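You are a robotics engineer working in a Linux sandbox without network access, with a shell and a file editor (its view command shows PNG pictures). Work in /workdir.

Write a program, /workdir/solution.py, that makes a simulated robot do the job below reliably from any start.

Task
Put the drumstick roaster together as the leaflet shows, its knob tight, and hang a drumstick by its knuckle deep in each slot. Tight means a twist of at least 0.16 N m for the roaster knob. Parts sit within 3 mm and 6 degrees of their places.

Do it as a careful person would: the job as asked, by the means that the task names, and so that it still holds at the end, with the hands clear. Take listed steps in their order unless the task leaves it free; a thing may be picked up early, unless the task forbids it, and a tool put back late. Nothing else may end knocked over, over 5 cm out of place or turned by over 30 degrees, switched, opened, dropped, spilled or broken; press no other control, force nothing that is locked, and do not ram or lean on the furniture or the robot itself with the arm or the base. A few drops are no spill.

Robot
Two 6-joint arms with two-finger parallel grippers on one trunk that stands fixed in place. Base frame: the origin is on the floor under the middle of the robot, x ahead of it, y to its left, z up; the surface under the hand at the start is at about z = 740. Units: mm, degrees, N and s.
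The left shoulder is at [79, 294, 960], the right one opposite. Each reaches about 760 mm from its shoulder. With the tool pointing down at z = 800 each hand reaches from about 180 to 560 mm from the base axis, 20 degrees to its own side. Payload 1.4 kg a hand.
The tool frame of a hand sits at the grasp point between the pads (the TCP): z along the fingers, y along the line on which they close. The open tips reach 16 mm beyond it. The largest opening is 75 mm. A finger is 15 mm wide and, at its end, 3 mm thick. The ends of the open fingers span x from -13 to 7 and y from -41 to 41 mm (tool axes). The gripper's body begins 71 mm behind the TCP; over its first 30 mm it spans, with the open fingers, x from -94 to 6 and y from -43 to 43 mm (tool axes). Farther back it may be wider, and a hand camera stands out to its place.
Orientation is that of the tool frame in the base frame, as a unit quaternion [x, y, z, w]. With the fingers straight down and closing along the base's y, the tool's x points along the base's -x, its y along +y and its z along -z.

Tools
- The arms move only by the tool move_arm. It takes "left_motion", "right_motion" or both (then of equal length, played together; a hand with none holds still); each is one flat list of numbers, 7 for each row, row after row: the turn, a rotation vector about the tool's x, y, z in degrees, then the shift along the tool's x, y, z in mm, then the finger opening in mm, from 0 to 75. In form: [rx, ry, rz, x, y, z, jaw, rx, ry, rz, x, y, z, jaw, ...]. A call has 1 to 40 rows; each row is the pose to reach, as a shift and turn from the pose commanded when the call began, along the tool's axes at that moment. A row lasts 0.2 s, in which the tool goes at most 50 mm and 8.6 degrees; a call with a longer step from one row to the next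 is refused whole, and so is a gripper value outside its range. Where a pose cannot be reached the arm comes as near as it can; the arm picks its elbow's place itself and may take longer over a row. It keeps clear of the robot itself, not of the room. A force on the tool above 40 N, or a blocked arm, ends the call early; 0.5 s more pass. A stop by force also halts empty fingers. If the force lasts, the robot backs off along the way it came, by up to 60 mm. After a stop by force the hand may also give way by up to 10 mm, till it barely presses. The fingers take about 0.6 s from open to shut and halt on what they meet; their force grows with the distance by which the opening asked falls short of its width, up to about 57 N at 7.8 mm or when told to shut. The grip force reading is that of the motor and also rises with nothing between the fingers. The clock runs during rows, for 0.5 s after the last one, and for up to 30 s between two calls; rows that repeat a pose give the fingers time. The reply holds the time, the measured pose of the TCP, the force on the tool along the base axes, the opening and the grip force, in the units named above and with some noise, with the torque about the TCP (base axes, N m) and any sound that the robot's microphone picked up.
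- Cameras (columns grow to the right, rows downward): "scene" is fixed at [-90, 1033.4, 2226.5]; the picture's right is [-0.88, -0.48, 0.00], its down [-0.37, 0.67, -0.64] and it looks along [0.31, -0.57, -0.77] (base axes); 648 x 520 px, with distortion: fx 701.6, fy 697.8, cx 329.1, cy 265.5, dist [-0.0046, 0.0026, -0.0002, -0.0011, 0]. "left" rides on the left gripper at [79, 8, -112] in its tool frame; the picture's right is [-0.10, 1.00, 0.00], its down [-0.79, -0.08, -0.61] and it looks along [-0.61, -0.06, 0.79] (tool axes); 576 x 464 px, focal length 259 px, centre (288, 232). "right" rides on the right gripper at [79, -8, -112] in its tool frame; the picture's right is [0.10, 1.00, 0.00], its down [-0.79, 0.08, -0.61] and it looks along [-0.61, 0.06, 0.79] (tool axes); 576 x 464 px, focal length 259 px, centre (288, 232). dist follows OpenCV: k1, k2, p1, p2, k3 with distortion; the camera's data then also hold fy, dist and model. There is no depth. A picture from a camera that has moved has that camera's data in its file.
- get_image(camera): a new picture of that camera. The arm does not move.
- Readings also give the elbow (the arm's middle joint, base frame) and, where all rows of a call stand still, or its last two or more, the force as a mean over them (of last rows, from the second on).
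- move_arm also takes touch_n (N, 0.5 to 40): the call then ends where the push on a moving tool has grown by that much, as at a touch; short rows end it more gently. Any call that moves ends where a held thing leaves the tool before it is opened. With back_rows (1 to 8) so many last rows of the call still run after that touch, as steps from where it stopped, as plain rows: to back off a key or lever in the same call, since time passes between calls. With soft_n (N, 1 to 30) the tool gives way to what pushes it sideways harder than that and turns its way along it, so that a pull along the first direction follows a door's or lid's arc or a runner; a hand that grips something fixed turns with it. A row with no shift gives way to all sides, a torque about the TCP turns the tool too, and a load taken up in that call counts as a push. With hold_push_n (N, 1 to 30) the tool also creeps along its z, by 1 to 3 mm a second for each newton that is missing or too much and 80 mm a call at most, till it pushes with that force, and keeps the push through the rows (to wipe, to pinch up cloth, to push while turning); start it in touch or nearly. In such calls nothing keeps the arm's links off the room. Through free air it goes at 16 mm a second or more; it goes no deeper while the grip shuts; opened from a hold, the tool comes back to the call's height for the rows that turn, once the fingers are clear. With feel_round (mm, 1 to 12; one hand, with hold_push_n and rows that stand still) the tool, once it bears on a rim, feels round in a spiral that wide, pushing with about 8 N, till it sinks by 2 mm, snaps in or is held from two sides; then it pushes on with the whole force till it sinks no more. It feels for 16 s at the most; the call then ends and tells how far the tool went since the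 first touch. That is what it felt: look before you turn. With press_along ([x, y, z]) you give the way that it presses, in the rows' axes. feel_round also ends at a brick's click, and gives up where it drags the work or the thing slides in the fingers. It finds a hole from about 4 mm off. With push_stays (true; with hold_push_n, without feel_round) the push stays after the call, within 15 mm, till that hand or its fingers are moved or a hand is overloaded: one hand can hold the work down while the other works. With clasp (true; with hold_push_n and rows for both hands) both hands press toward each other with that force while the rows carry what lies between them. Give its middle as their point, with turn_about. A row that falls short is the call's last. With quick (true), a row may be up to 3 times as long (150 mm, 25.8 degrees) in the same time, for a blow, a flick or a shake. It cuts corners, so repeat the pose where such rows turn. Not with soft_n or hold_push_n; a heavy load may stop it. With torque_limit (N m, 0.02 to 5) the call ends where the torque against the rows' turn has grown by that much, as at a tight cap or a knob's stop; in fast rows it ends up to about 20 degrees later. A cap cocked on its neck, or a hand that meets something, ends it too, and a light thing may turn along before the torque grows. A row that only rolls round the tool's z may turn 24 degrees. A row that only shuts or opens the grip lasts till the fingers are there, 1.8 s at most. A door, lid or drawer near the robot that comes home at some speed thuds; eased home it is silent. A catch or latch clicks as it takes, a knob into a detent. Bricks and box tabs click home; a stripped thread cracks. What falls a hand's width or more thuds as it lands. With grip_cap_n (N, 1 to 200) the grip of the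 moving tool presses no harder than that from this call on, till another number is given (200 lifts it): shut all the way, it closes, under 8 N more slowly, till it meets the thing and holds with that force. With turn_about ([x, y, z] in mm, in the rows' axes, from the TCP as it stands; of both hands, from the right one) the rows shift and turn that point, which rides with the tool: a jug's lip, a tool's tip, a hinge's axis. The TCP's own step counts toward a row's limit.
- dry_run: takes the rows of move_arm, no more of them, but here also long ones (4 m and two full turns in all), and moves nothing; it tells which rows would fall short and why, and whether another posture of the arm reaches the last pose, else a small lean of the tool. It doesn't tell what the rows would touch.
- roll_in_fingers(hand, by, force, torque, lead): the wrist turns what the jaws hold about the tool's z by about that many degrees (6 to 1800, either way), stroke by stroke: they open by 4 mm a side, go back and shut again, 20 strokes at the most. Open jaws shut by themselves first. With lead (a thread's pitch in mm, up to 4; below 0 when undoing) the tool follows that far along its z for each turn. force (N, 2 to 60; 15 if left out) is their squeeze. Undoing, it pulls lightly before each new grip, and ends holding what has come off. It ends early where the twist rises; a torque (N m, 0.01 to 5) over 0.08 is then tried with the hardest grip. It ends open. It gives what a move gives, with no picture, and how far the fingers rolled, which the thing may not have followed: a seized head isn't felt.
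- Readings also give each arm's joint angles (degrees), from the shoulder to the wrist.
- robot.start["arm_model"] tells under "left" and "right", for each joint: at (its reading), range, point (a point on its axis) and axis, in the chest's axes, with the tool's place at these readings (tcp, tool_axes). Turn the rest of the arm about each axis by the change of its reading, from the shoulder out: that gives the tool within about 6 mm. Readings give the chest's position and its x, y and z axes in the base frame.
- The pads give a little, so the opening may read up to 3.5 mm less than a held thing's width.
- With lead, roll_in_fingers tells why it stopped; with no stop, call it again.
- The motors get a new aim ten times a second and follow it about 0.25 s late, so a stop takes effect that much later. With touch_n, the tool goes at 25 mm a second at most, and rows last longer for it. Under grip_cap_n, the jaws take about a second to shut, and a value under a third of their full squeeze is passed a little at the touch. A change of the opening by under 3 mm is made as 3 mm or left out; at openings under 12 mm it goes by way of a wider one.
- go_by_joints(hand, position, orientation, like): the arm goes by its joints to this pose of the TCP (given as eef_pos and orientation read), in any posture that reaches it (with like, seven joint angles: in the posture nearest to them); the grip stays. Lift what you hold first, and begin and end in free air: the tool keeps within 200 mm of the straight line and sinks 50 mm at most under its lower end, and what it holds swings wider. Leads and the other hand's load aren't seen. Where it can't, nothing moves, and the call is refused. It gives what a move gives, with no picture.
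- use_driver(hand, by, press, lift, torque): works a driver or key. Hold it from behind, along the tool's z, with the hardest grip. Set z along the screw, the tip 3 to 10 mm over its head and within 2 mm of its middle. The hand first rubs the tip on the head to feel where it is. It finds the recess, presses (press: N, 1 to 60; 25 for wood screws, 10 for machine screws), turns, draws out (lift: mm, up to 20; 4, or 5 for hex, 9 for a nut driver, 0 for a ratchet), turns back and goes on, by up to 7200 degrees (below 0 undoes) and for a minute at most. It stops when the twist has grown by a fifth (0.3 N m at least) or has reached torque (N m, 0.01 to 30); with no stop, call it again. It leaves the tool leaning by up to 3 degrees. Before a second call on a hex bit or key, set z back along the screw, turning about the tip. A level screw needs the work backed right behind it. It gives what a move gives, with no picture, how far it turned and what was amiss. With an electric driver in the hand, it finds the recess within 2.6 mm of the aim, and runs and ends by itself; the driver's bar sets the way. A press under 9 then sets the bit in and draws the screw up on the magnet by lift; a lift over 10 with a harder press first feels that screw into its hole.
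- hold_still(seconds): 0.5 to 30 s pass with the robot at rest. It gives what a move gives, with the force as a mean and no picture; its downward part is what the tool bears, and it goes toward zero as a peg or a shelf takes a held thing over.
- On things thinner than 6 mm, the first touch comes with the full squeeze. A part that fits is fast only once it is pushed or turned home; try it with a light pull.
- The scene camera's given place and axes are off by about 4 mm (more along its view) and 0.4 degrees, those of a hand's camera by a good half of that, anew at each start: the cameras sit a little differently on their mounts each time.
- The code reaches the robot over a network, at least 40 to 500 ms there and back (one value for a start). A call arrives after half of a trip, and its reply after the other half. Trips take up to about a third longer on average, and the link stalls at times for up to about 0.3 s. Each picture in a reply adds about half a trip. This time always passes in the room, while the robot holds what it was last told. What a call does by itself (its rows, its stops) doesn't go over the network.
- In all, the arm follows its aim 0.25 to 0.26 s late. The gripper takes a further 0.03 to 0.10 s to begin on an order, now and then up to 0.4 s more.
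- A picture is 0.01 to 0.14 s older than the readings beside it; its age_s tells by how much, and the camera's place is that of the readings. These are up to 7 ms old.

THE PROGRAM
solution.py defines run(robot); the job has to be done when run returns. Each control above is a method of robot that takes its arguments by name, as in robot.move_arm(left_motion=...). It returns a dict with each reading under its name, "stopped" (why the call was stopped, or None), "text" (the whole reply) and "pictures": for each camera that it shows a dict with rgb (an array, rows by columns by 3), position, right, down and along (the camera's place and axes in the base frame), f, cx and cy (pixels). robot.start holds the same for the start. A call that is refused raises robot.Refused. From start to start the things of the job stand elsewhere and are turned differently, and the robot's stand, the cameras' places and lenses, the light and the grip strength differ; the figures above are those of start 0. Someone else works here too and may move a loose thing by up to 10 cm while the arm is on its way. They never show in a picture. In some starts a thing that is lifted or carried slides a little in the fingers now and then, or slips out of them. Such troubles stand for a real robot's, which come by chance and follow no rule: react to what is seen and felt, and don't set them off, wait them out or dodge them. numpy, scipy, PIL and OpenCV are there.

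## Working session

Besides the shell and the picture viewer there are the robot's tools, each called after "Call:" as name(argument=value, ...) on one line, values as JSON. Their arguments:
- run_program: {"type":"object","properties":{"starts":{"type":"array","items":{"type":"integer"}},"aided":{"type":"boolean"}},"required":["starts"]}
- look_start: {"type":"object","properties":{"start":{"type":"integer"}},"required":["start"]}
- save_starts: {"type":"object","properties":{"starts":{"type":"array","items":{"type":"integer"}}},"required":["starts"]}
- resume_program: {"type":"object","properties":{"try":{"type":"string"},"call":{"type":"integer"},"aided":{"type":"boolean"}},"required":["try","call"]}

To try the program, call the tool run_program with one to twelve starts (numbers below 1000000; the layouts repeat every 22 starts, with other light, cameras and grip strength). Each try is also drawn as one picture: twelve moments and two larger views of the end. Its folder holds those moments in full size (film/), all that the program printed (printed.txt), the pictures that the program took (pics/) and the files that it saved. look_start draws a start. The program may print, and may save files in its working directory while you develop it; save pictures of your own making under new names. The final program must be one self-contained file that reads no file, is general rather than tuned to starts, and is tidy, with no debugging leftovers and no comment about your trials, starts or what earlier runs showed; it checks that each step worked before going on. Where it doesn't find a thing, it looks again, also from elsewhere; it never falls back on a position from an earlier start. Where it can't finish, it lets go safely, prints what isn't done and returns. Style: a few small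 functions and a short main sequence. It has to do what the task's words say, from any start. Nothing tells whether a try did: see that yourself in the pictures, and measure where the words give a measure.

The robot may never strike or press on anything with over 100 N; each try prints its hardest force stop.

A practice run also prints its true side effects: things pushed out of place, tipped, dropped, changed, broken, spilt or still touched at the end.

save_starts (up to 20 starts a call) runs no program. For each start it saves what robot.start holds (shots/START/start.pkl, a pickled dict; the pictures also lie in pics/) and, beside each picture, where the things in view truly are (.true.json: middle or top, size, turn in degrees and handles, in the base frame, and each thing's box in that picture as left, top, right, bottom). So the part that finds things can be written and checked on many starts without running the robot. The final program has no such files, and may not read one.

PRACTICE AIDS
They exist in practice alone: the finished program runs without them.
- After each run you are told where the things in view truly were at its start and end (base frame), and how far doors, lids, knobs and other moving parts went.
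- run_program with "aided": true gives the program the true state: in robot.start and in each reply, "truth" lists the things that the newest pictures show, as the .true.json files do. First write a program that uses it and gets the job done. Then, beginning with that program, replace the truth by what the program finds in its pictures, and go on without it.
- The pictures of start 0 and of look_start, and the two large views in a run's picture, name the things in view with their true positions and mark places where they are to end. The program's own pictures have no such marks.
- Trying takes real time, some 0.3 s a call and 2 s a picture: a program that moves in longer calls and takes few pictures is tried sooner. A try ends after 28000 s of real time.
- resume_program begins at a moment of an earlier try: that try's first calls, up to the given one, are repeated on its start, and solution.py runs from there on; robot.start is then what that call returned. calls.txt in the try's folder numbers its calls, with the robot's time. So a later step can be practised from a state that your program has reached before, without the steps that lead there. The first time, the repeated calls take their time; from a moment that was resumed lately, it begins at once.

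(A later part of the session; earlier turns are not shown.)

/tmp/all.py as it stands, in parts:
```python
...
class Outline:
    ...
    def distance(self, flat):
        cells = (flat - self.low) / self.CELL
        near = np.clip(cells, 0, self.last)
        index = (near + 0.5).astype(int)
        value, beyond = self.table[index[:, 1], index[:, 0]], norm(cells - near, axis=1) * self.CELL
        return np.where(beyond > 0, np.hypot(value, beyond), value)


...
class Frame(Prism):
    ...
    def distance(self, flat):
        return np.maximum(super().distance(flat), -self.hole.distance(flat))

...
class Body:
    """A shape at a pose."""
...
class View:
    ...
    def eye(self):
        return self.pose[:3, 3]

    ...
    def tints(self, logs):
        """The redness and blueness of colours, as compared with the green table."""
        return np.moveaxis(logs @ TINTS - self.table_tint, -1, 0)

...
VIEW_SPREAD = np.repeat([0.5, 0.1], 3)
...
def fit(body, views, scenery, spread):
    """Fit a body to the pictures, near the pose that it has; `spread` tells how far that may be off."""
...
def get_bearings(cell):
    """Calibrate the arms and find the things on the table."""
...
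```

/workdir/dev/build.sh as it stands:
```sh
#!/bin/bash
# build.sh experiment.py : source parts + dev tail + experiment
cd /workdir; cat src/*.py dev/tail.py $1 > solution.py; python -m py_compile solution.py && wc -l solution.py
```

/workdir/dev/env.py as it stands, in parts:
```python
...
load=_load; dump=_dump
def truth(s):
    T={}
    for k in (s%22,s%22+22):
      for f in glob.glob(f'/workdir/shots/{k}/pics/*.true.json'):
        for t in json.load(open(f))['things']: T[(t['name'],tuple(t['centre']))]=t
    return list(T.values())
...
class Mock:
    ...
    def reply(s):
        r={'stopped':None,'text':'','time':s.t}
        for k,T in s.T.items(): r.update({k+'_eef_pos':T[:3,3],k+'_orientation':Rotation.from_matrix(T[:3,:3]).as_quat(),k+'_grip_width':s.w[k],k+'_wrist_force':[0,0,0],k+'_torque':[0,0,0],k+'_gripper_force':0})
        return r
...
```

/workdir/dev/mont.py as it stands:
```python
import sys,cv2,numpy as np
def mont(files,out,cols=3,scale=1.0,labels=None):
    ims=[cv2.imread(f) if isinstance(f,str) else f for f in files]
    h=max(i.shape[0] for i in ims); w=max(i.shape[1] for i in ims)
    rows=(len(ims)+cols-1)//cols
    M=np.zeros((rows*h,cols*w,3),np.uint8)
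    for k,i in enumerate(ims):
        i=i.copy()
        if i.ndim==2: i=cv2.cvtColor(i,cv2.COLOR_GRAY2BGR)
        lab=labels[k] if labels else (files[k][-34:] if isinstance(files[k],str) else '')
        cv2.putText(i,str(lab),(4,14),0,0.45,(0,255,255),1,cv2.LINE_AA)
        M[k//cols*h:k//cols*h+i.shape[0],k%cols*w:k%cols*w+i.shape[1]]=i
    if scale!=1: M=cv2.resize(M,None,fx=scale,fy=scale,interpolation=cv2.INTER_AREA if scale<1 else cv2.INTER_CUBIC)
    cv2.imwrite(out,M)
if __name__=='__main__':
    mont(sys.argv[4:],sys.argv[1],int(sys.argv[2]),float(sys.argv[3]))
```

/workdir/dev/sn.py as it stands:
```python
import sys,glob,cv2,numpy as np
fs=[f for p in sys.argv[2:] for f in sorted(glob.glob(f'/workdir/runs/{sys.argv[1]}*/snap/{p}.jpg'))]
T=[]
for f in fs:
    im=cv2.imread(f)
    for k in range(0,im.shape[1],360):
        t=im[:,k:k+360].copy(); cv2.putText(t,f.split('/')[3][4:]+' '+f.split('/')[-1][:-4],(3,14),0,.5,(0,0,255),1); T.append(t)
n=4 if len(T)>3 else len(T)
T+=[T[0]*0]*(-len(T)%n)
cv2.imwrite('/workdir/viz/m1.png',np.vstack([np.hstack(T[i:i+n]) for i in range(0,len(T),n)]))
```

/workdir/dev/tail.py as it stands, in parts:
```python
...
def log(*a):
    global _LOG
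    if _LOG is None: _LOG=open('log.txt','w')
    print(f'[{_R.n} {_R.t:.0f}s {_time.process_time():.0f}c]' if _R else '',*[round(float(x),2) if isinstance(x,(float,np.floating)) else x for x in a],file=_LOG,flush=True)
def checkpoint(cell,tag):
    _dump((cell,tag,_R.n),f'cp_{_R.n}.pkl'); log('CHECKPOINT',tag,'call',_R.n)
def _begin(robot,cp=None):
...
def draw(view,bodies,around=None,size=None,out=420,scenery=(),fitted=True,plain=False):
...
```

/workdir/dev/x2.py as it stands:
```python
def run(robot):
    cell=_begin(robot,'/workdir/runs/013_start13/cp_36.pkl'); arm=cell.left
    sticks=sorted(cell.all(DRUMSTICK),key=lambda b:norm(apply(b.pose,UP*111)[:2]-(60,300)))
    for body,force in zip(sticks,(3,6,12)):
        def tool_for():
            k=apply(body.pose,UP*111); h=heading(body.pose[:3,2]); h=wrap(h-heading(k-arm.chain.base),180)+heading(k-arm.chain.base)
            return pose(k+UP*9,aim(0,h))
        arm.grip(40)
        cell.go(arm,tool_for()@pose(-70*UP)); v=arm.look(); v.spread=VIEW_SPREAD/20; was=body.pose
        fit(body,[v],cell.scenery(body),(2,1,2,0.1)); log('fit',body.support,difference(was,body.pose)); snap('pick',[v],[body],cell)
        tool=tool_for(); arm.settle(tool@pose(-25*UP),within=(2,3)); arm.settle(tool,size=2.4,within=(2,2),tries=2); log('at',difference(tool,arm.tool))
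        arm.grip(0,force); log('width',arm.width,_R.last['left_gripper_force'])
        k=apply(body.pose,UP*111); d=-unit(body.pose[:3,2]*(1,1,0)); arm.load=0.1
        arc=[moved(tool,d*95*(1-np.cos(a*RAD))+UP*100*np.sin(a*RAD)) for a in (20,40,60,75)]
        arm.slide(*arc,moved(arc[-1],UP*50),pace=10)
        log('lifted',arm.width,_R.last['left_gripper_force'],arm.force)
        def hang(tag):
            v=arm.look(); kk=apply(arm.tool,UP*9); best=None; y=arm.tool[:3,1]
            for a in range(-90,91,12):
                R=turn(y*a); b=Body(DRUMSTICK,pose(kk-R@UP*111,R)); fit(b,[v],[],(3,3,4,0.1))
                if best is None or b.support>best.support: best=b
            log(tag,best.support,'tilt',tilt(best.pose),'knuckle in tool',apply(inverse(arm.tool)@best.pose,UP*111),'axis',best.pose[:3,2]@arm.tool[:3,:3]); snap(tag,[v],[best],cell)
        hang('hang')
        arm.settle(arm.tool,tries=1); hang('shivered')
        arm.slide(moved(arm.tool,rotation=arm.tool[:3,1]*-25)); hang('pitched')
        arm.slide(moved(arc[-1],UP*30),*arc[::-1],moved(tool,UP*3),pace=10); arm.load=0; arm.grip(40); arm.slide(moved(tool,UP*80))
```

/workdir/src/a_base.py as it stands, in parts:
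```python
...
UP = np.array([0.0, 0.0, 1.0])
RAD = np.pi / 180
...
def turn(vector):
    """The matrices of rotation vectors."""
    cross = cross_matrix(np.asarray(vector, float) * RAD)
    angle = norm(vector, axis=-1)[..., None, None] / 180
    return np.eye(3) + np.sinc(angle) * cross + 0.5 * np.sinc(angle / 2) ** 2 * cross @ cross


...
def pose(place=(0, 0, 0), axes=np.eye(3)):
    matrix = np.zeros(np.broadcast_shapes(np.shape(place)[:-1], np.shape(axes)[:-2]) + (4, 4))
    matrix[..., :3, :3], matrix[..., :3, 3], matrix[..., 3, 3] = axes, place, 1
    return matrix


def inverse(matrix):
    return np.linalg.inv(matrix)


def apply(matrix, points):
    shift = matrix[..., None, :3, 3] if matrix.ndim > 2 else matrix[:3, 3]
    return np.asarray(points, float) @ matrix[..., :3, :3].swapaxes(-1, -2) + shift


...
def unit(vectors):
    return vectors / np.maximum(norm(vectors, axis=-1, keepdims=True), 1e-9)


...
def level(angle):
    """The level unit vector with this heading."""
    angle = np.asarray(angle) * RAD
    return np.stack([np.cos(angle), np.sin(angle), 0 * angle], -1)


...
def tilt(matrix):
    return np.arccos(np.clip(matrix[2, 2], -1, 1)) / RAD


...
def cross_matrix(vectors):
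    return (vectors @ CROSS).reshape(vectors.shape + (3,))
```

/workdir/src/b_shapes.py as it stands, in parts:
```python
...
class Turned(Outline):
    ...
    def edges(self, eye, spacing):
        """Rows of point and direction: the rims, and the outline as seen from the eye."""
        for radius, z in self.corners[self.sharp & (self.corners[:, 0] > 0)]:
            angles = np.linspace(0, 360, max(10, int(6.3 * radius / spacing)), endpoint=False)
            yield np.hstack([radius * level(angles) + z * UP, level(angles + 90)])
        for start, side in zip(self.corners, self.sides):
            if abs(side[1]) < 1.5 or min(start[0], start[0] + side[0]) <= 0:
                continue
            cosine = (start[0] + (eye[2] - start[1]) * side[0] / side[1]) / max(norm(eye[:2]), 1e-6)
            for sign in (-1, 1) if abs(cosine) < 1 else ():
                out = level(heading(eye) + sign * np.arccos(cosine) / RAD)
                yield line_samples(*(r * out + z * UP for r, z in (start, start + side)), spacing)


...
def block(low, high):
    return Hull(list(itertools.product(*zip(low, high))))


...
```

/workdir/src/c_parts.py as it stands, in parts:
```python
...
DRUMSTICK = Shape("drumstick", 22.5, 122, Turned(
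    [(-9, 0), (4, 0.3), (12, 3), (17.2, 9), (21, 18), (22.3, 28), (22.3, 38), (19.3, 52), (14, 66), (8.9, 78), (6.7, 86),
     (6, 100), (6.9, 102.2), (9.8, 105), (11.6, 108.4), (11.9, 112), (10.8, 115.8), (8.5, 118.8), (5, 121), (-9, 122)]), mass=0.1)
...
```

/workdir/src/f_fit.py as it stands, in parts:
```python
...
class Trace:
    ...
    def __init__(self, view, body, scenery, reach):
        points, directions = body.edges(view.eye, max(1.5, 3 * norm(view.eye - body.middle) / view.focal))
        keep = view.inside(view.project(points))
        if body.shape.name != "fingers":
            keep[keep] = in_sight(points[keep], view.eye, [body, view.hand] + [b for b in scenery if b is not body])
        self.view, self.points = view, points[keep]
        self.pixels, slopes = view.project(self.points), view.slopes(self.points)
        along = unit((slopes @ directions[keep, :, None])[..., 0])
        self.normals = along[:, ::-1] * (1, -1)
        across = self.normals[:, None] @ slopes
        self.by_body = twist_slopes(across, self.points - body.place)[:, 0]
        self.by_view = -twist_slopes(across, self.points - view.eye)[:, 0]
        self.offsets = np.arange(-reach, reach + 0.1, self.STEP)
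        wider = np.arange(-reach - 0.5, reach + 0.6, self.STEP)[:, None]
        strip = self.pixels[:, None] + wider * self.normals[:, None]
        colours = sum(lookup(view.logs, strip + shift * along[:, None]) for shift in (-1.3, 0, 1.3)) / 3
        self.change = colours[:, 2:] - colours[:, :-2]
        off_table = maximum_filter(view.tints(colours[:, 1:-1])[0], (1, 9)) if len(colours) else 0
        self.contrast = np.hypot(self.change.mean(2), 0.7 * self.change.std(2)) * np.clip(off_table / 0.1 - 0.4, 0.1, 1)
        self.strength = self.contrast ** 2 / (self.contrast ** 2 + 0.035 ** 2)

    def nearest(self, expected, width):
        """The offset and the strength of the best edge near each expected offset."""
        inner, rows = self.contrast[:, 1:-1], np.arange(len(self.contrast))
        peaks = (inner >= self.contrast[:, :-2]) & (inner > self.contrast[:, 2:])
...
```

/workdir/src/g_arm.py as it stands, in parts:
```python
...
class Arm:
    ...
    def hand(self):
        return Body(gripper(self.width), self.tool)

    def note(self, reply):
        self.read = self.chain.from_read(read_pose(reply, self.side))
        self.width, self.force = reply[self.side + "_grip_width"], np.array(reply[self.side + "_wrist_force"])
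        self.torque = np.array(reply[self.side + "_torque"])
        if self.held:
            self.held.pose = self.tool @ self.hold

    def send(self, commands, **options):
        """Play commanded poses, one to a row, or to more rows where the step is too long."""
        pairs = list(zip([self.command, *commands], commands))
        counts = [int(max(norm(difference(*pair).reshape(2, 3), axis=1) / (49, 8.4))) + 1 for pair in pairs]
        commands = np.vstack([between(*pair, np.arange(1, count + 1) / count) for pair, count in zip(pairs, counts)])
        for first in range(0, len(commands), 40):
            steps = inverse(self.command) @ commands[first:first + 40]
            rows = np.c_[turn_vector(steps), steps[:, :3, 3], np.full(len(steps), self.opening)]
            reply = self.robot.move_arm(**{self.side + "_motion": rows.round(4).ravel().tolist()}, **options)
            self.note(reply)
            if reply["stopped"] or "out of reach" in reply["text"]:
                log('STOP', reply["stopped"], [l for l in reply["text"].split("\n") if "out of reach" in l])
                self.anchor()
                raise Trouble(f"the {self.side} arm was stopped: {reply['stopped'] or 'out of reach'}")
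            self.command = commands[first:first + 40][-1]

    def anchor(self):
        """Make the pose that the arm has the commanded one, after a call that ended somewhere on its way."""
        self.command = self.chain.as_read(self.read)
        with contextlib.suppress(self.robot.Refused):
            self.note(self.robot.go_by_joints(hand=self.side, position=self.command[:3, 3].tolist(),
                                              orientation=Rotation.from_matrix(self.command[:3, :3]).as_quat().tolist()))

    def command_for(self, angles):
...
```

```bash
cd /workdir && cat runs/019_start13/log.txt | cut -c1-200; python dev/sn.py 019 '*'; ls runs/019_start13/film
```

```text
[39 75s 1c] fit 0.73 [ 1.42 -0.97  1.07  0.79 -0.21  0.02]
[43 84s 1c] at [ 0.74 -0.18  1.37  0.14  0.07 -0.03]
[44 87s 1c] width 22.9 6.8
[45 92s 1c] STOP stopped in row 20 (left hand): the held thing left the tool; the commanded pose is now the measured one []
00_64s.png
01_69s.png
02_69s.png
03_75s.png
04_75s.png
05_80s.png
06_80s.png
07_87s.png
08_87s.png
09_93s.png
10_93s.png
11_93s.png
```

View /workdir/runs/019_start13/film.png

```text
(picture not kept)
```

```bash
cd /workdir && ls runs/014_start4 runs/015_start0 | tr '\n' ' '; python - <<'EOF'
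s=open('/workdir/dev/x2.py').read()
s=s.replace("cell=_begin(robot,'/workdir/runs/013_start13/cp_36.pkl'); arm=cell.left","cell=_begin(robot); get_bearings(cell); checkpoint(cell,'survey'); arm=cell.left")
s=s.replace("zip(sticks,(3,6,12)):\n","zip(sticks,(12,6,25,3)):\n      try:\n").replace("pose(k+UP*9,","pose(k+UP*7,").replace("apply(arm.tool,UP*9)","apply(arm.tool,UP*7)")
s+="      except Trouble as e: log('X',e); arm.load=0\n"
open('/workdir/dev/x2.py','w').write(s)
g='/workdir/src/g_arm.py'; s=open(g).read()
s=s.replace("""                self.anchor()
""","""                self.anchor(bool(reply["stopped"]))
""").replace("def anchor(self):","def anchor(self, done):").replace("""        with contextlib.suppress(self.robot.Refused):
            self.note(self.robot.go_by_joints(hand=self.side, position=self.command[:3, 3].tolist(),
                                              orientation=Rotation.from_matrix(self.command[:3, :3]).as_quat().tolist()))
""","""        if not done:
            with contextlib.suppress(self.robot.Refused):
                self.note(self.robot.go_by_joints(hand=self.side, position=self.command[:3, 3].tolist(),
                                                  orientation=Rotation.from_matrix(self.command[:3, :3]).as_quat().tolist()))
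""")
open(g,'w').write(s)
EOF
dev/build.sh dev/x2.py
```

```text
runs/014_start4: calls.txt film film.png log.txt pics printed.txt rec.pkl solution.py  runs/015_start0: calls.txt film film.png log.txt pics printed.txt rec.pkl solution.py 1538 solution.py
```

Call:
run_program(starts=[7,1])

```text
start 7: the program ran to its end; ended at 279 s after 105 calls; force stops 0; side effects: none; picture: runs/020_start7/film.png
truly, at the start (base frame, mm): roaster pan middle [470.0, -80.0, 758.0], turned -90.0 degrees; roaster post middle [284.0, -375.0, 830.0], turned 107.0 degrees; smoke cup middle [299.0, -292.0, 756.0], turned 109.0 degrees; smoke cup lid middle [323.0, -556.0, 750.0], turned 93.0 degrees; spacer tube middle [293.0, -466.0, 775.0], turned 71.0 degrees; slotted wheel middle [469.0, -315.0, 761.0], turned 95.0 degrees; chicken drumstick middle [340.0, 328.0, 762.0], turned 159.0 degrees; chicken drumstick middle [407.0, 329.0, 762.0], turned -18.0 degrees; chicken drumstick middle [474.0, 330.0, 762.0], turned 155.0 degrees; chicken drumstick middle [541.0, 331.0, 762.0], turned -19.0 degrees; chicken drumstick middle [342.0, 186.0, 762.0], turned 160.0 degrees; chicken drumstick middle [409.0, 187.0, 762.0], turned -25.0 degrees; chicken drumstick middle [476.0, 188.0, 762.0], turned 163.0 degrees; chicken drumstick middle [543.0, 189.0, 762.0], turned -23.0 degrees; roaster knob middle [430.0, -561.0, 753.0], turned -76.0 degrees; sheet pan middle [442.0, 259.0, 746.0], turned -89.0 degrees
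truly, at the end (base frame, mm): roaster pan middle [470.0, -80.0, 758.0], turned -90.0 degrees; roaster post middle [284.0, -375.0, 830.0], turned 107.0 degrees; smoke cup middle [299.0, -292.0, 756.0], turned 109.0 degrees; smoke cup lid middle [323.0, -556.0, 750.0], turned 93.0 degrees; spacer tube middle [293.0, -466.0, 775.0], turned 71.0 degrees; slotted wheel middle [469.0, -315.0, 761.0], turned 95.0 degrees; chicken drumstick middle [342.0, 327.0, 762.0], turned 161.0 degrees; chicken drumstick middle [410.0, 329.0, 762.0], turned -18.0 degrees; chicken drumstick middle [469.0, 321.0, 762.0], turned 163.0 degrees; chicken drumstick middle [541.0, 331.0, 762.0], turned -19.0 degrees; chicken drumstick middle [346.0, 181.0, 762.0], turned 159.0 degrees; chicken drumstick middle [409.0, 187.0, 762.0], turned -25.0 degrees; chicken drumstick middle [476.0, 188.0, 762.0], turned 163.0 degrees; chicken drumstick middle [543.0, 189.0, 762.0], turned -23.0 degrees; roaster knob middle [430.0, -561.0, 753.0], turned -76.0 degrees; sheet pan middle [442.0, 259.0, 746.0], turned -89.0 degrees

start 1: the program ran to its end; ended at 255 s after 102 calls; force stops 0; side effects: dr leg6 is still touched; picture: runs/020_start1/film.png
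truly, at the start (base frame, mm): roaster pan middle [433.0, -153.0, 758.0], turned 6.0 degrees; roaster post middle [588.0, -519.0, 830.0], turned -172.0 degrees; smoke cup middle [324.0, -366.0, 756.0], turned -59.0 degrees; smoke cup lid middle [486.0, -663.0, 750.0], turned -174.0 degrees; spacer tube middle [373.0, -446.0, 775.0], turned 125.0 degrees; slotted wheel middle [500.0, -380.0, 761.0], turned -90.0 degrees; chicken drumstick middle [330.0, 224.0, 762.0], turned 155.0 degrees; chicken drumstick middle [397.0, 221.0, 762.0], turned -22.0 degrees; chicken drumstick middle [464.0, 218.0, 762.0], turned 151.0 degrees; chicken drumstick middle [531.0, 214.0, 762.0], turned -22.0 degrees; chicken drumstick middle [323.0, 83.0, 762.0], turned 156.0 degrees; chicken drumstick middle [390.0, 79.0, 762.0], turned -28.0 degrees; chicken drumstick middle [457.0, 76.0, 762.0], turned 159.0 degrees; chicken drumstick middle [523.0, 72.0, 762.0], turned -26.0 degrees; roaster knob middle [282.0, -501.0, 753.0], turned 153.0 degrees; sheet pan middle [427.0, 148.0, 746.0], turned -93.0 degrees
truly, at the end (base frame, mm): roaster pan middle [433.0, -153.0, 758.0], turned 6.0 degrees; roaster post middle [588.0, -519.0, 830.0], turned -172.0 degrees; smoke cup middle [324.0, -366.0, 756.0], turned -59.0 degrees; smoke cup lid middle [486.0, -663.0, 750.0], turned -174.0 degrees; spacer tube middle [373.0, -446.0, 775.0], turned 125.0 degrees; slotted wheel middle [500.0, -380.0, 761.0], turned -90.0 degrees; chicken drumstick middle [331.0, 222.0, 762.0], turned 155.0 degrees; chicken drumstick middle [393.0, 237.0, 762.0], turned -26.0 degrees; chicken drumstick middle [464.0, 217.0, 762.0], turned 151.0 degrees; chicken drumstick middle [531.0, 214.0, 762.0],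 turned -22.0 degrees; chicken drumstick middle [324.0, 78.0, 762.0], turned 158.0 degrees; chicken drumstick middle [394.0, 103.0, 803.0], turned 64.0 degrees; chicken drumstick middle [457.0, 76.0, 762.0], turned 159.0 degrees; chicken drumstick middle [523.0, 72.0, 762.0], turned -26.0 degrees; roaster knob middle [282.0, -501.0, 753.0], turned 153.0 degrees; sheet pan middle [427.0, 148.0, 746.0], turned -93.0 degrees
```

```bash
cd /workdir && cat runs/020_start7/log.txt runs/020_start1/log.txt | cut -c1-160; python dev/sn.py 020_start7 '*hang' '*shiv*' '*pitched'
```

```text
[36 72s 62c] CHECKPOINT survey call 36
[39 110s 62c] fit 0.68 [ 2.1  -0.52  0.66  0.38 -0.07  0.43]
[43 119s 62c] at [ 0.57 -0.83  0.36 -0.03  0.16 -0.22]
[44 121s 62c] width 22.4 11.2
[45 126s 62c] lifted 22.0 10.2 [ 0.3  0.8 -1.8]
[46 126s 63c] hang 0.53 tilt 32.41 knuckle in tool [-0.02 -0.61 11.85] axis [-0.53  0.03 -0.85]
[48 130s 63c] shivered 0.52 tilt 31.02 knuckle in tool [ 0.81 -0.69 10.86] axis [-0.52  0.02 -0.86]
[50 134s 64c] pitched 0.56 tilt 8.49 knuckle in tool [-2.04 -0.57 12.06] axis [-0.55  0.02 -0.84]
[56 148s 64c] fit 0.69 [ 2.11 -1.24  0.51  0.3   0.09 -0.52]
[61 160s 64c] at [-0.44  1.16  0.85  0.16  0.    0.09]
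[62 162s 64c] width 22.8 7.6
[63 167s 64c] lifted 22.8 7.5 [ 0.6 -0.1 -1.7]
[64 167s 65c] hang 0.54 tilt 24.68 knuckle in tool [-4.06 -0.6  11.23] axis [-0.42 -0.   -0.91]
[66 171s 66c] shivered 0.54 tilt 22.95 knuckle in tool [-3.34 -0.62 10.28] axis [-0.39 -0.   -0.92]
[68 174s 66c] pitched 0.64 tilt 2.34 knuckle in tool [-3.34 -0.53  9.54] axis [-0.38 -0.   -0.92]
[74 194s 66c] fit 0.66 [ 0.53  0.21  1.17 -0.82 -0.19 -1.33]
[78 204s 66c] at [-0.29  0.37 -0.95  0.24  0.21  0.04]
[79 206s 66c] width 21.3 23.4
[80 211s 67c] lifted 21.3 23.4 [-0.1  0.  -2.2]
[81 211s 67c] hang 0.54 tilt 92.92 knuckle in tool [ 0.38 -0.78  6.32] axis [-1.   -0.    0.05]
[83 215s 68c] shivered 0.56 tilt 93.6 knuckle in tool [-0.06 -0.75  7.93] axis [-1.   -0.    0.07]
[85 218s 69c] pitched 0.59 tilt 69.41 knuckle in tool [-0.97 -0.8   9.19] axis [-1.    0.    0.08]
[91 238s 69c] fit 0.68 [ 2.67 -0.03  0.48  0.44  0.12 -0.93]
[95 253s 69c] at [ 1.29 -0.15 -0.01 -0.18 -0.07  0.03]
[96 255s 69c] width 22.8 6.3
[97 260s 69c] lifted 22.8 6.2 [-0.4  0.3 -2. ]
[98 260s 70c] hang 0.47 tilt 18.96 knuckle in tool [-0.93  0.89  6.97] axis [ 0.33 -0.   -0.94]
[100 264s 70c] shivered 0.52 tilt 18.25 knuckle in tool [-1.  -2.9  7.4] axis [ 0.31 -0.05 -0.95]
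[102 268s 71c] pitched 0.6 tilt 17.94 knuckle in tool [-1.87  0.17  7.77] axis [-0.11 -0.01 -0.99]
[36 72s 64c] CHECKPOINT survey call 36
[39 109s 65c] fit 0.62 [-1.09 -2.83  1.01  0.37  0.01 -0.26]
[43 119s 65c] at [ 0.88 -0.61  0.5   0.08 -0.08 -0.2 ]
[44 121s 65c] width 22.3 10.8
[45 126s 65c] lifted 22.3 10.1 [-0.4 -0.7 -2.4]
[46 126s 65c] hang 0.41 tilt 29.28 knuckle in tool [ 2.15 -0.57  5.68] axis [-0.48  0.05 -0.87]
[48 130s 66c] shivered 0.44 tilt 23.62 knuckle in tool [ 0.22 -0.42  8.5 ] axis [-0.39  0.07 -0.92]
[50 133s 67c] pitched 0.51 tilt 5.83 knuckle in tool [ 3.31 -0.76 10.95] axis [-0.33  0.05 -0.94]
[56 148s 67c] fit 0.61 [-1.01  0.8  -0.15  0.15 -0.05 -0.35]
[60 158s 67c] at [ 1.4  -0.32 -0.29  0.2  -0.11 -0.17]
[61 160s 67c] width 22.8 7.7
[62 165s 67c] lifted 22.8 7.8 [ 0.3  0.5 -1.8]
[63 165s 68c] hang 0.44 tilt 69.3 knuckle in tool [-1.87 -3.11  8.24] axis [ 0.94  0.04 -0.35]
[65 169s 68c] shivered 0.39 tilt 67.82 knuckle in tool [-0.97 -3.94  7.02] axis [ 0.93  0.03 -0.36]
[67 172s 69c] pitched 0.47 tilt 23.02 knuckle in tool [5.26 0.89 7.38] axis [-0.03  0.12 -0.99]
[73 187s 69c] fit 0.62 [-0.13 -1.33  1.1   0.64  0.04 -0.49]
[77 197s 69c] at [ 1.01 -0.5  -0.58  0.14 -0.16 -0.18]
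[78 198s 69c] width 21.6 22.9
[79 203s 69c] lifted 21.6 23.3 [-0.2 -0.4 -1. ]
[80 203s 70c] hang 0.48 tilt 57.54 knuckle in tool [ 1.59 -0.84 10.98] axis [-0.84  0.03 -0.54]
[82 207s 71c] shivered 0.48 tilt 58.65 knuckle in tool [ 1.5  -0.46  9.3 ] axis [-0.85  0.05 -0.52]
[84 211s 71c] pitched 0.49 tilt 27.47 knuckle in tool [-0.56 -0.21  8.86] axis [-0.78  0.05 -0.62]
[90 225s 71c] fit 0.61 [-0.77 -0.32 -0.01  0.14 -0.04 -0.14]
[94 234s 72c] at [-1.16  0.95 -0.48  0.26  0.4  -0.12]
[95 236s 72c] width 22.8 6.7
[96 241s 72c] lifted 23.0 5.4 [-0.1 -0.6 -1.1]
[97 241s 72c] hang 0.47 tilt 11.06 knuckle in tool [-2.48 -0.7   3.75] axis [ 0.2  -0.   -0.98]
[99 245s 73c] shivered 0.39 tilt 14.48 knuckle in tool [-3.64 -0.44  5.43] axis [ 0.27  0.   -0.96]
[101 249s 74c] pitched 0.64 tilt 14.5 knuckle in tool [-2.25 -0.55  6.08] axis [-0.16  0.   -0.99]
[102 255s 74c] STOP stopped in row 17 (left hand): the held thing left the tool; the commanded pose is now the measured one []
[102 255s 74c] X the left arm was stopped: stopped in row 17 (left hand): the held thing left the tool; the commanded pose is now the measured one
```

View /workdir/viz/m1.png

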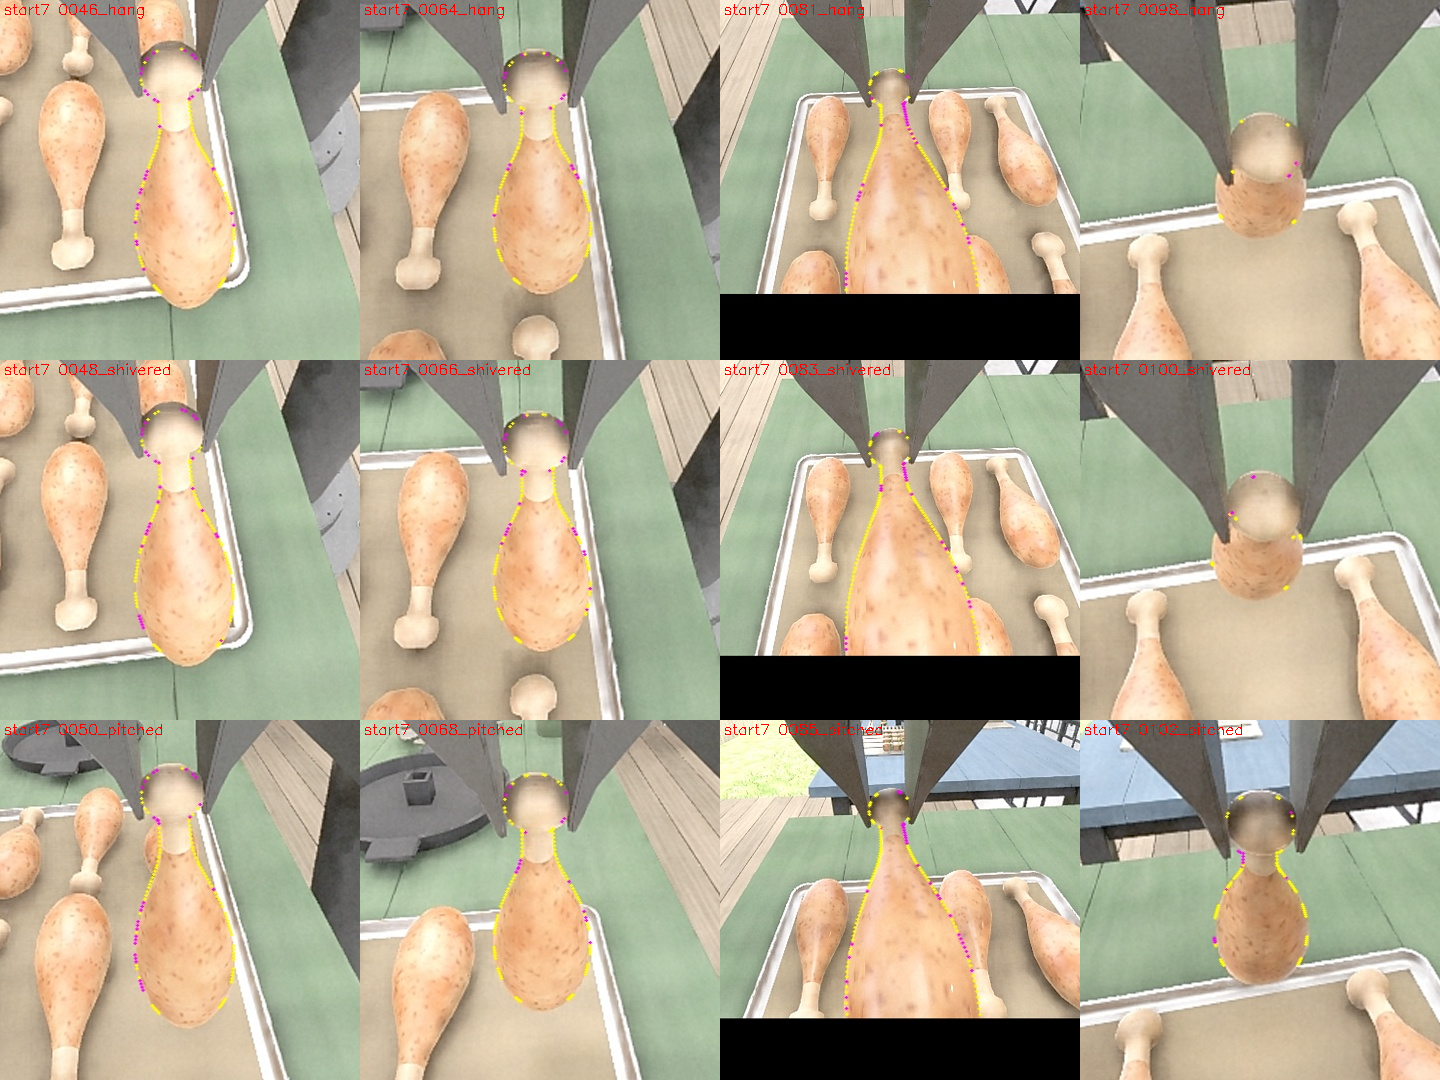

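```bash
cd /workdir && python - <<'EOF'
def sub(f,a,b):
    s=open(f).read(); assert a in s,(f,a); open(f,'w').write(s.replace(a,b,1))
sub('src/b_shapes.py','''        for radius, z in self.corners[self.sharp & (self.corners[:, 0] > 0)]:
            angles = np.linspace(0, 360, max(10, int(6.3 * radius / spacing)), endpoint=False)
            yield np.hstack([radius * level(angles) + z * UP, level(angles + 90)])
''','''        for (radius, z), sharp, *sides in zip(self.corners, self.sharp, np.roll(self.sides, 1, 0), self.sides):
            out = level(np.linspace(0, 360, max(10, int(6.3 * radius / spacing)), endpoint=False))
            before, after = (side[1] * (out @ eye - radius) - side[0] * (eye[2] - z) for side in sides)
            out = out[(sharp | (before * after < 0)) & (radius > 0)]
            yield np.hstack([radius * out + z * UP, out[:, [1, 0, 2]] * (-1, 1, 0)])
''')
EOF
cat dev/dims.py; cat > dev/t21.py <<'EOF'
exec(open('/workdir/dev/env.py').read())
ims=[]
for f in sorted(glob.glob('/workdir/runs/020_start*/snap/*_pitched.pkl')):
    views,bodies,sc=load(f); b=bodies[0]; v=views[0]; v.spread=VIEW_SPREAD/20
    was=b.pose; k=apply(b.pose,UP*111)
    for _ in range(2):
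        about=np.block([[np.eye(3),cross_matrix(k-b.place)*RAD],[np.zeros((3,3)),np.eye(3)]])@np.diag([2,2,2,6,6,6])
        fit(b,[v],[],about)
    T=v.hand.pose
    print(f[18:],round(b.support,2),round(tilt(was),1),round(tilt(b.pose),1),apply(inverse(T)@b.pose,UP*111),b.pose[:3,2]@T[:3,:3])
    ims.append(draw(v,[b],out=400))
cv2.imwrite('/workdir/viz/m1.png',np.vstack([np.hstack(ims[:4]),np.hstack(ims[4:8])]))
EOF
python dev/t21.py
```

```text
from env import *
def optimise(make,params,bodies_views,R,rounds=4,span=(2.5,1.5,0.8,0.5),fixed=()):
    for rd in range(rounds):
        for b,vs in bodies_views:
            b.shape=make(**params); refine([b],vs,[],[(b.pose,R)])
        def score(p):
            sh=make(**p); tot=0;n=0
            for b,vs in bodies_views:
              for v in vs:
                keep=v.pose; v.pose=v.fitted
                t=Trace(v,Body(sh,b.pose),[],1); v.pose=keep
                tot+=np.sqrt(t.contrast[:,2]).sum(); n+=len(t.points)
            return tot/n
        for k in params:
            if k in fixed: continue
            xs=params[k]+np.linspace(-1,1,9)*span[rd]; ys=np.array([score({**params,k:x}) for x in xs])
            i=np.clip(ys.argmax(),1,7); a,m,c=ys[i-1:i+2]
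            params[k]=round(float(xs[i]+np.clip((c-a)/max(4*m-2*a-2*c,1e-9),-1,1)*(xs[1]-xs[0])),2)
        print(params,round(b.support,3),b.place,flush=True)
    for b,vs in bodies_views: b.shape=make(**params)
    return params
start1/snap/0050_pitched.pkl 0.5 5.8 5.1 [ 2.47 -0.92 12.26] [-0.34  0.05 -0.94]
start1/snap/0067_pitched.pkl 0.45 23.0 23.0 [5.57 0.69 7.01] [-0.03  0.12 -0.99]
start1/snap/0084_pitched.pkl 0.44 27.5 22.7 [ 2.16 -0.96 11.86] [-0.73  0.03 -0.68]
start1/snap/0101_pitched.pkl 0.65 14.5 13.4 [-1.41 -0.58  4.53] [-0.17  0.   -0.98]
start7/snap/0050_pitched.pkl 0.6 8.5 9.4 [-3.36 -0.76 13.87] [-0.56  0.02 -0.83]
start7/snap/0068_pitched.pkl 0.62 2.3 2.0 [-3.69 -0.64 10.08] [-0.39 -0.01 -0.92]
start7/snap/0085_pitched.pkl 0.6 69.4 70.1 [-1.21 -0.86 10.07] [-1.    0.    0.09]
start7/snap/0102_pitched.pkl 0.61 17.9 17.9 [-3.   -0.26  8.86] [-0.11 -0.02 -0.99]
```

View /workdir/viz/m1.png

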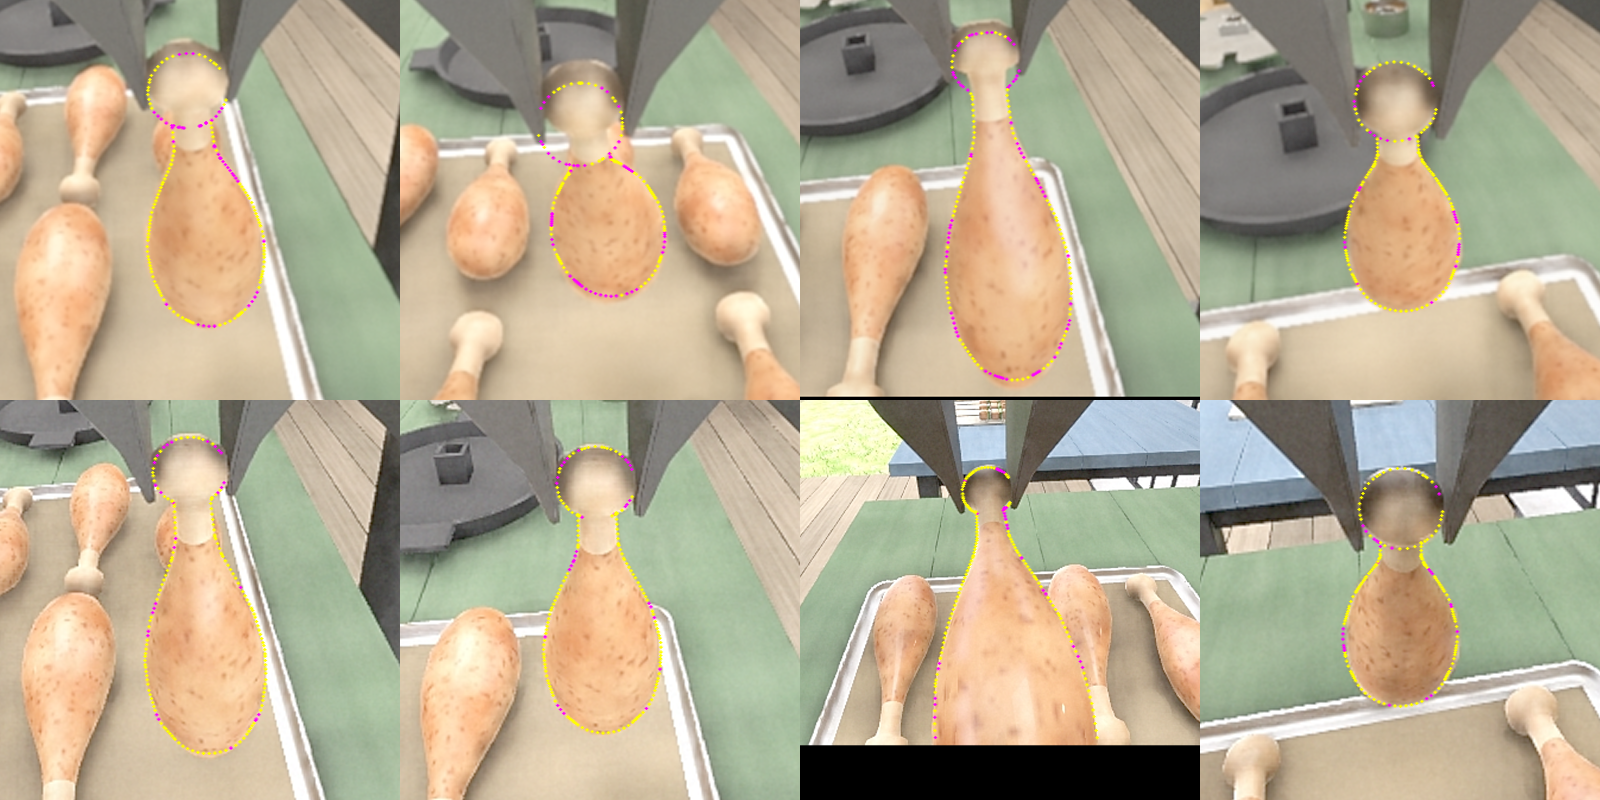

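```bash
cd /workdir && cat > dev/t22.py <<'EOF'
exec(open('/workdir/dev/env.py').read())
from collections import Counter
C=Counter((t['name'],tuple(t['size'])) for s in range(22) for t in truth(s) if 'chicken' in t['name'] or 'roaster' in t['name'])
print(C)
ims=[]
for f in sorted(glob.glob('/workdir/runs/020_start*/snap/*_pitched.pkl')):
    views,bodies,sc=load(f); v=views[0]; v.spread=VIEW_SPREAD/20; T=v.hand.pose; out=[]
    for a in range(-40,100,7):
        k=apply(T,(0,0,7)); R=T[:3,:3]@turn((0,180+a,0)); b=Body(DRUMSTICK,pose(k-R@UP*111,R))
        about=np.block([[np.eye(3),cross_matrix(k-b.place)*RAD],[np.zeros((3,3)),np.eye(3)]])@block_diag(T[:3,:3]*(2,.7,2.5),R*(3,3,.1))
        fit(b,[v],[],about); out.append(b)
    out.sort(key=lambda b:-b.support); b=out[0]
    print(f[18:],[(round(b.support,2),round(np.degrees(np.arctan2(*(-b.pose[:3,2]@T[:3,:3])[[0,2]])))) for b in out[:4]],apply(inverse(T)@b.pose,UP*111))
    fit(b,[v],[],np.eye(6)*.1); ims.append(draw(v,[b],out=400))
cv2.imwrite('/workdir/viz/m1.png',np.vstack([np.hstack(ims[:4]),np.hstack(ims[4:8])]))
EOF
python dev/t22.py | sed 's/np.float64//g'
```

```text
Counter({('chicken drumstick', (45.0, 43.0, 122.0)): 176, ('roaster pan', (256.0, 210.0, 36.0)): 22, ('roaster post', (34.0, 34.0, 181.0)): 22, ('roaster knob', (38.0, 38.0, 26.0)): 22, ('chicken skewer', (23.0, 23.0, 200.0)): 1})
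start1/snap/0050_pitched.pkl [((0.51), 20), ((0.45), 23), ((0.42), 21), ((0.37), 94)] [ 2.09 -0.8  11.98]
start1/snap/0067_pitched.pkl [((0.49), 9), ((0.43), 3), ((0.43), 3), ((0.4), -37)] [-3.37 -0.32  8.47]
start1/snap/0084_pitched.pkl [((0.47), 49), ((0.46), 52), ((0.44), 47), ((0.42), 55)] [ 1.72 -0.08  6.59]
start1/snap/0101_pitched.pkl [((0.65), 10), ((0.64), 9), ((0.64), 10), ((0.43), 6)] [-0.91 -0.46  4.03]
start7/snap/0050_pitched.pkl [((0.52), 32), ((0.5), 32), ((0.48), 93), ((0.47), 83)] [-0.47 -0.25  9.91]
start7/snap/0068_pitched.pkl [((0.61), 22), ((0.6), 22), ((0.57), 21), ((0.55), 20)] [-2.91 -0.56  8.97]
start7/snap/0085_pitched.pkl [((0.6), 94), ((0.58), 93), ((0.49), 84), ((0.45), 68)] [-1.02 -0.64  8.12]
start7/snap/0102_pitched.pkl [((0.59), 6), ((0.59), 7), ((0.58), 5), ((0.57), 6)] [-1.13  0.15  6.97]
```

View /workdir/viz/m1.png

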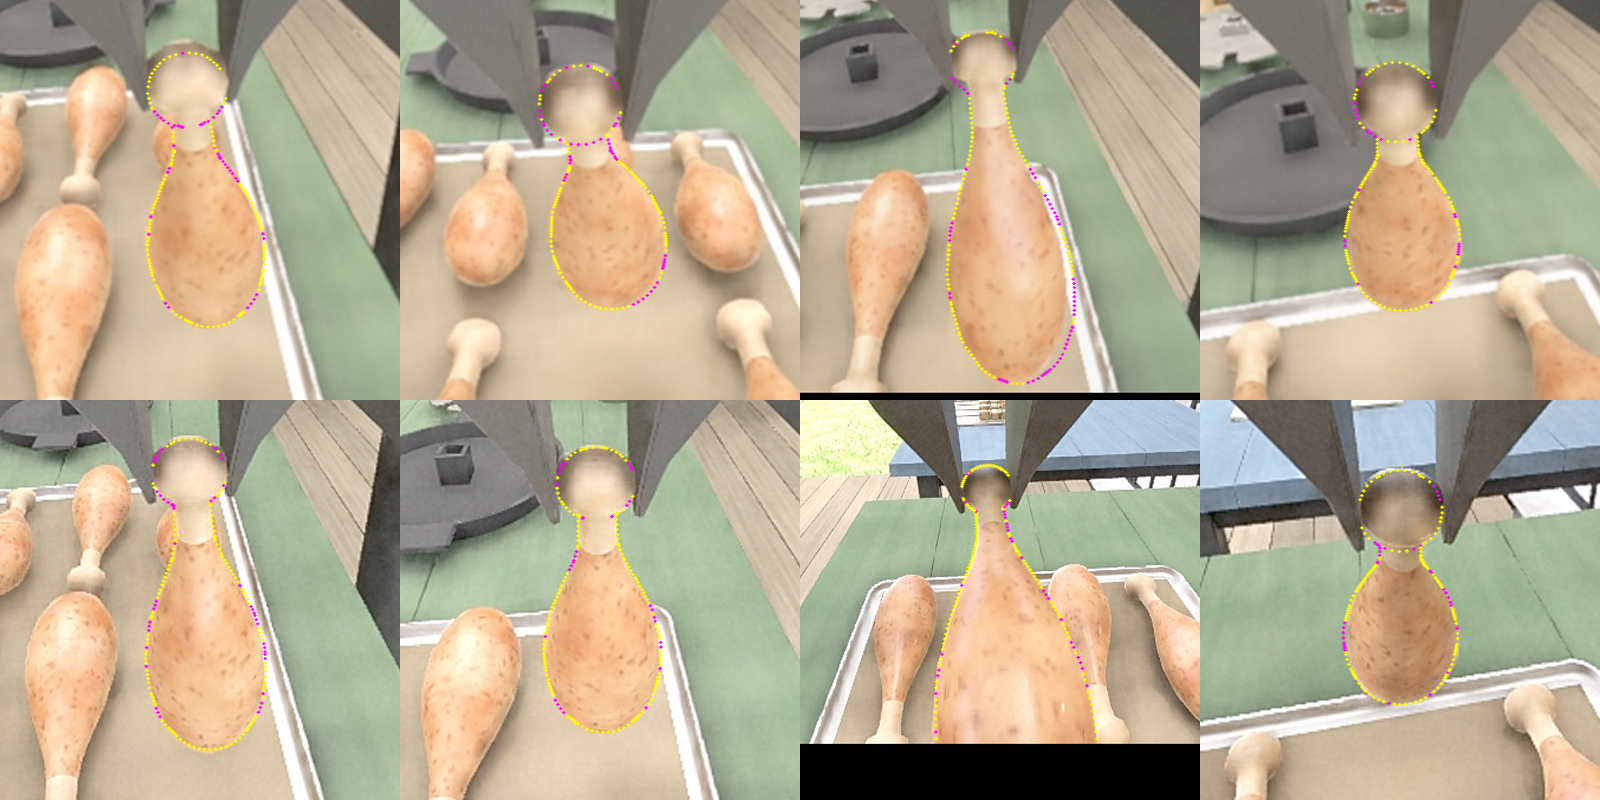

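```bash
cd /workdir && cat > dev/t23.py <<'EOF'
exec(open('/workdir/dev/env.py').read())
ims=[]
for f in sorted(glob.glob('/workdir/runs/020_start*/snap/*_pitched.pkl'))[::2]:
    views,bodies,sc=load(f); v=views[0]; r,b=v.tints(v.logs)
    ims.append(np.vstack([v.rgb[:300,130:450,::-1]]+[cv2.applyColorMap(np.uint8(np.clip(x[:300,130:450]*200,0,255)),cv2.COLORMAP_TURBO) for x in (r,(r-b))]))
cv2.imwrite('/workdir/viz/m1.png',np.hstack(ims))
EOF
python dev/t23.py
```

```text
(no output)
```

View /workdir/viz/m1.png

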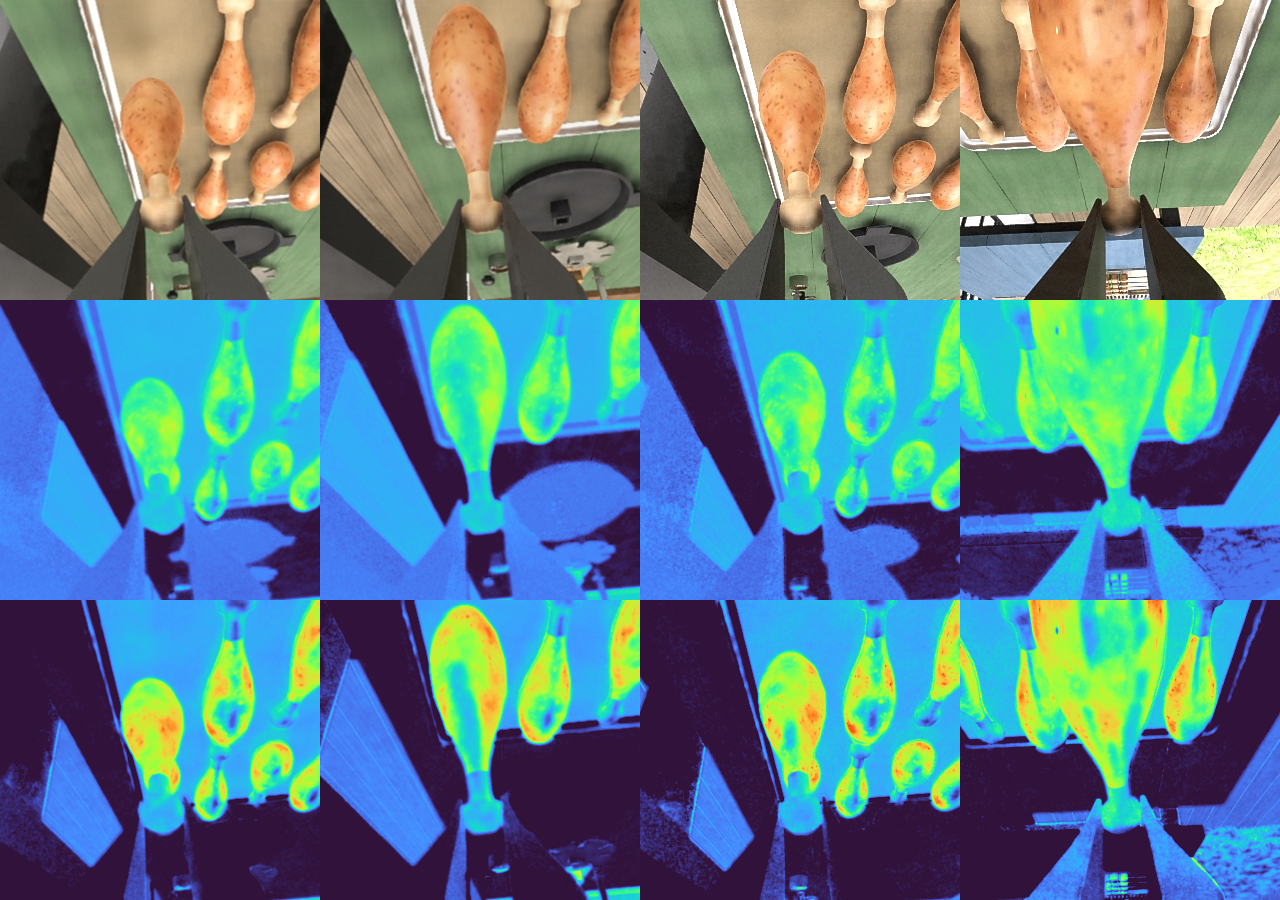

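```bash
cd /workdir && python - <<'EOF'
def sub(f,a,b):
    s=open(f).read(); assert a in s,(f,a); open(f,'w').write(s.replace(a,b,1))
sub('src/f_fit.py','''        self.change = colours[:, 2:] - colours[:, :-2]
        off_table = maximum_filter(view.tints(colours[:, 1:-1])[0], (1, 9)) if len(colours) else 0
        self.contrast = np.hypot(self.change.mean(2), 0.7 * self.change.std(2)) * np.clip(off_table / 0.1 - 0.4, 0.1, 1)
''','''        change = colours[:, 2:] - colours[:, :-2]
        if body.shape is DRUMSTICK:
            inward = np.subtract(*(body.distance(self.points + k * unit(across[:, 0])) for k in (-1.5, 1.5)))
            self.contrast = np.maximum(change @ WARMTH * np.sign(inward)[:, None], 0)
        else:
            off_table = maximum_filter(view.tints(colours[:, 1:-1])[0], (1, 9)) if len(colours) else 0
            self.contrast = np.hypot(change.mean(2), 0.7 * change.std(2)) * np.clip(off_table / 0.1 - 0.4, 0.1, 1)
''')
sub('src/f_fit.py','DICE = ','WARMTH = np.array([0.85, 0, -0.6])\nDICE = ')
EOF
python dev/t22.py | sed 's/np.float64//g' | tail -8
```

```text
start1/snap/0050_pitched.pkl [((0.41), 21), ((0.4), 21), ((0.4), 20), ((0.24), -7)] [ 1.54 -0.4  11.42]
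start1/snap/0067_pitched.pkl [((0.43), 9), ((0.43), 8), ((0.43), 9), ((0.37), 8)] [-2.07 -0.76  5.13]
start1/snap/0084_pitched.pkl [((0.4), 48), ((0.4), 47), ((0.39), 46), ((0.37), 44)] [ 0.84 -0.84 12.01]
start1/snap/0101_pitched.pkl [((0.55), 10), ((0.55), 10), ((0.53), 11), ((0.52), 9)] [-0.92 -0.43  2.85]
start7/snap/0050_pitched.pkl [((0.41), 31), ((0.41), 29), ((0.35), 84), ((0.32), 81)] [ 1.02 -0.73 11.47]
start7/snap/0068_pitched.pkl [((0.57), 22), ((0.55), 21), ((0.51), 20), ((0.42), 25)] [-1.93 -0.57  8.02]
start7/snap/0085_pitched.pkl [((0.45), 93), ((0.42), 92), ((0.34), 26), ((0.33), 27)] [-0.58 -0.69  7.34]
start7/snap/0102_pitched.pkl [((0.54), 6), ((0.54), 6), ((0.53), 7), ((0.5), 5)] [-0.58 -0.03  5.52]
```

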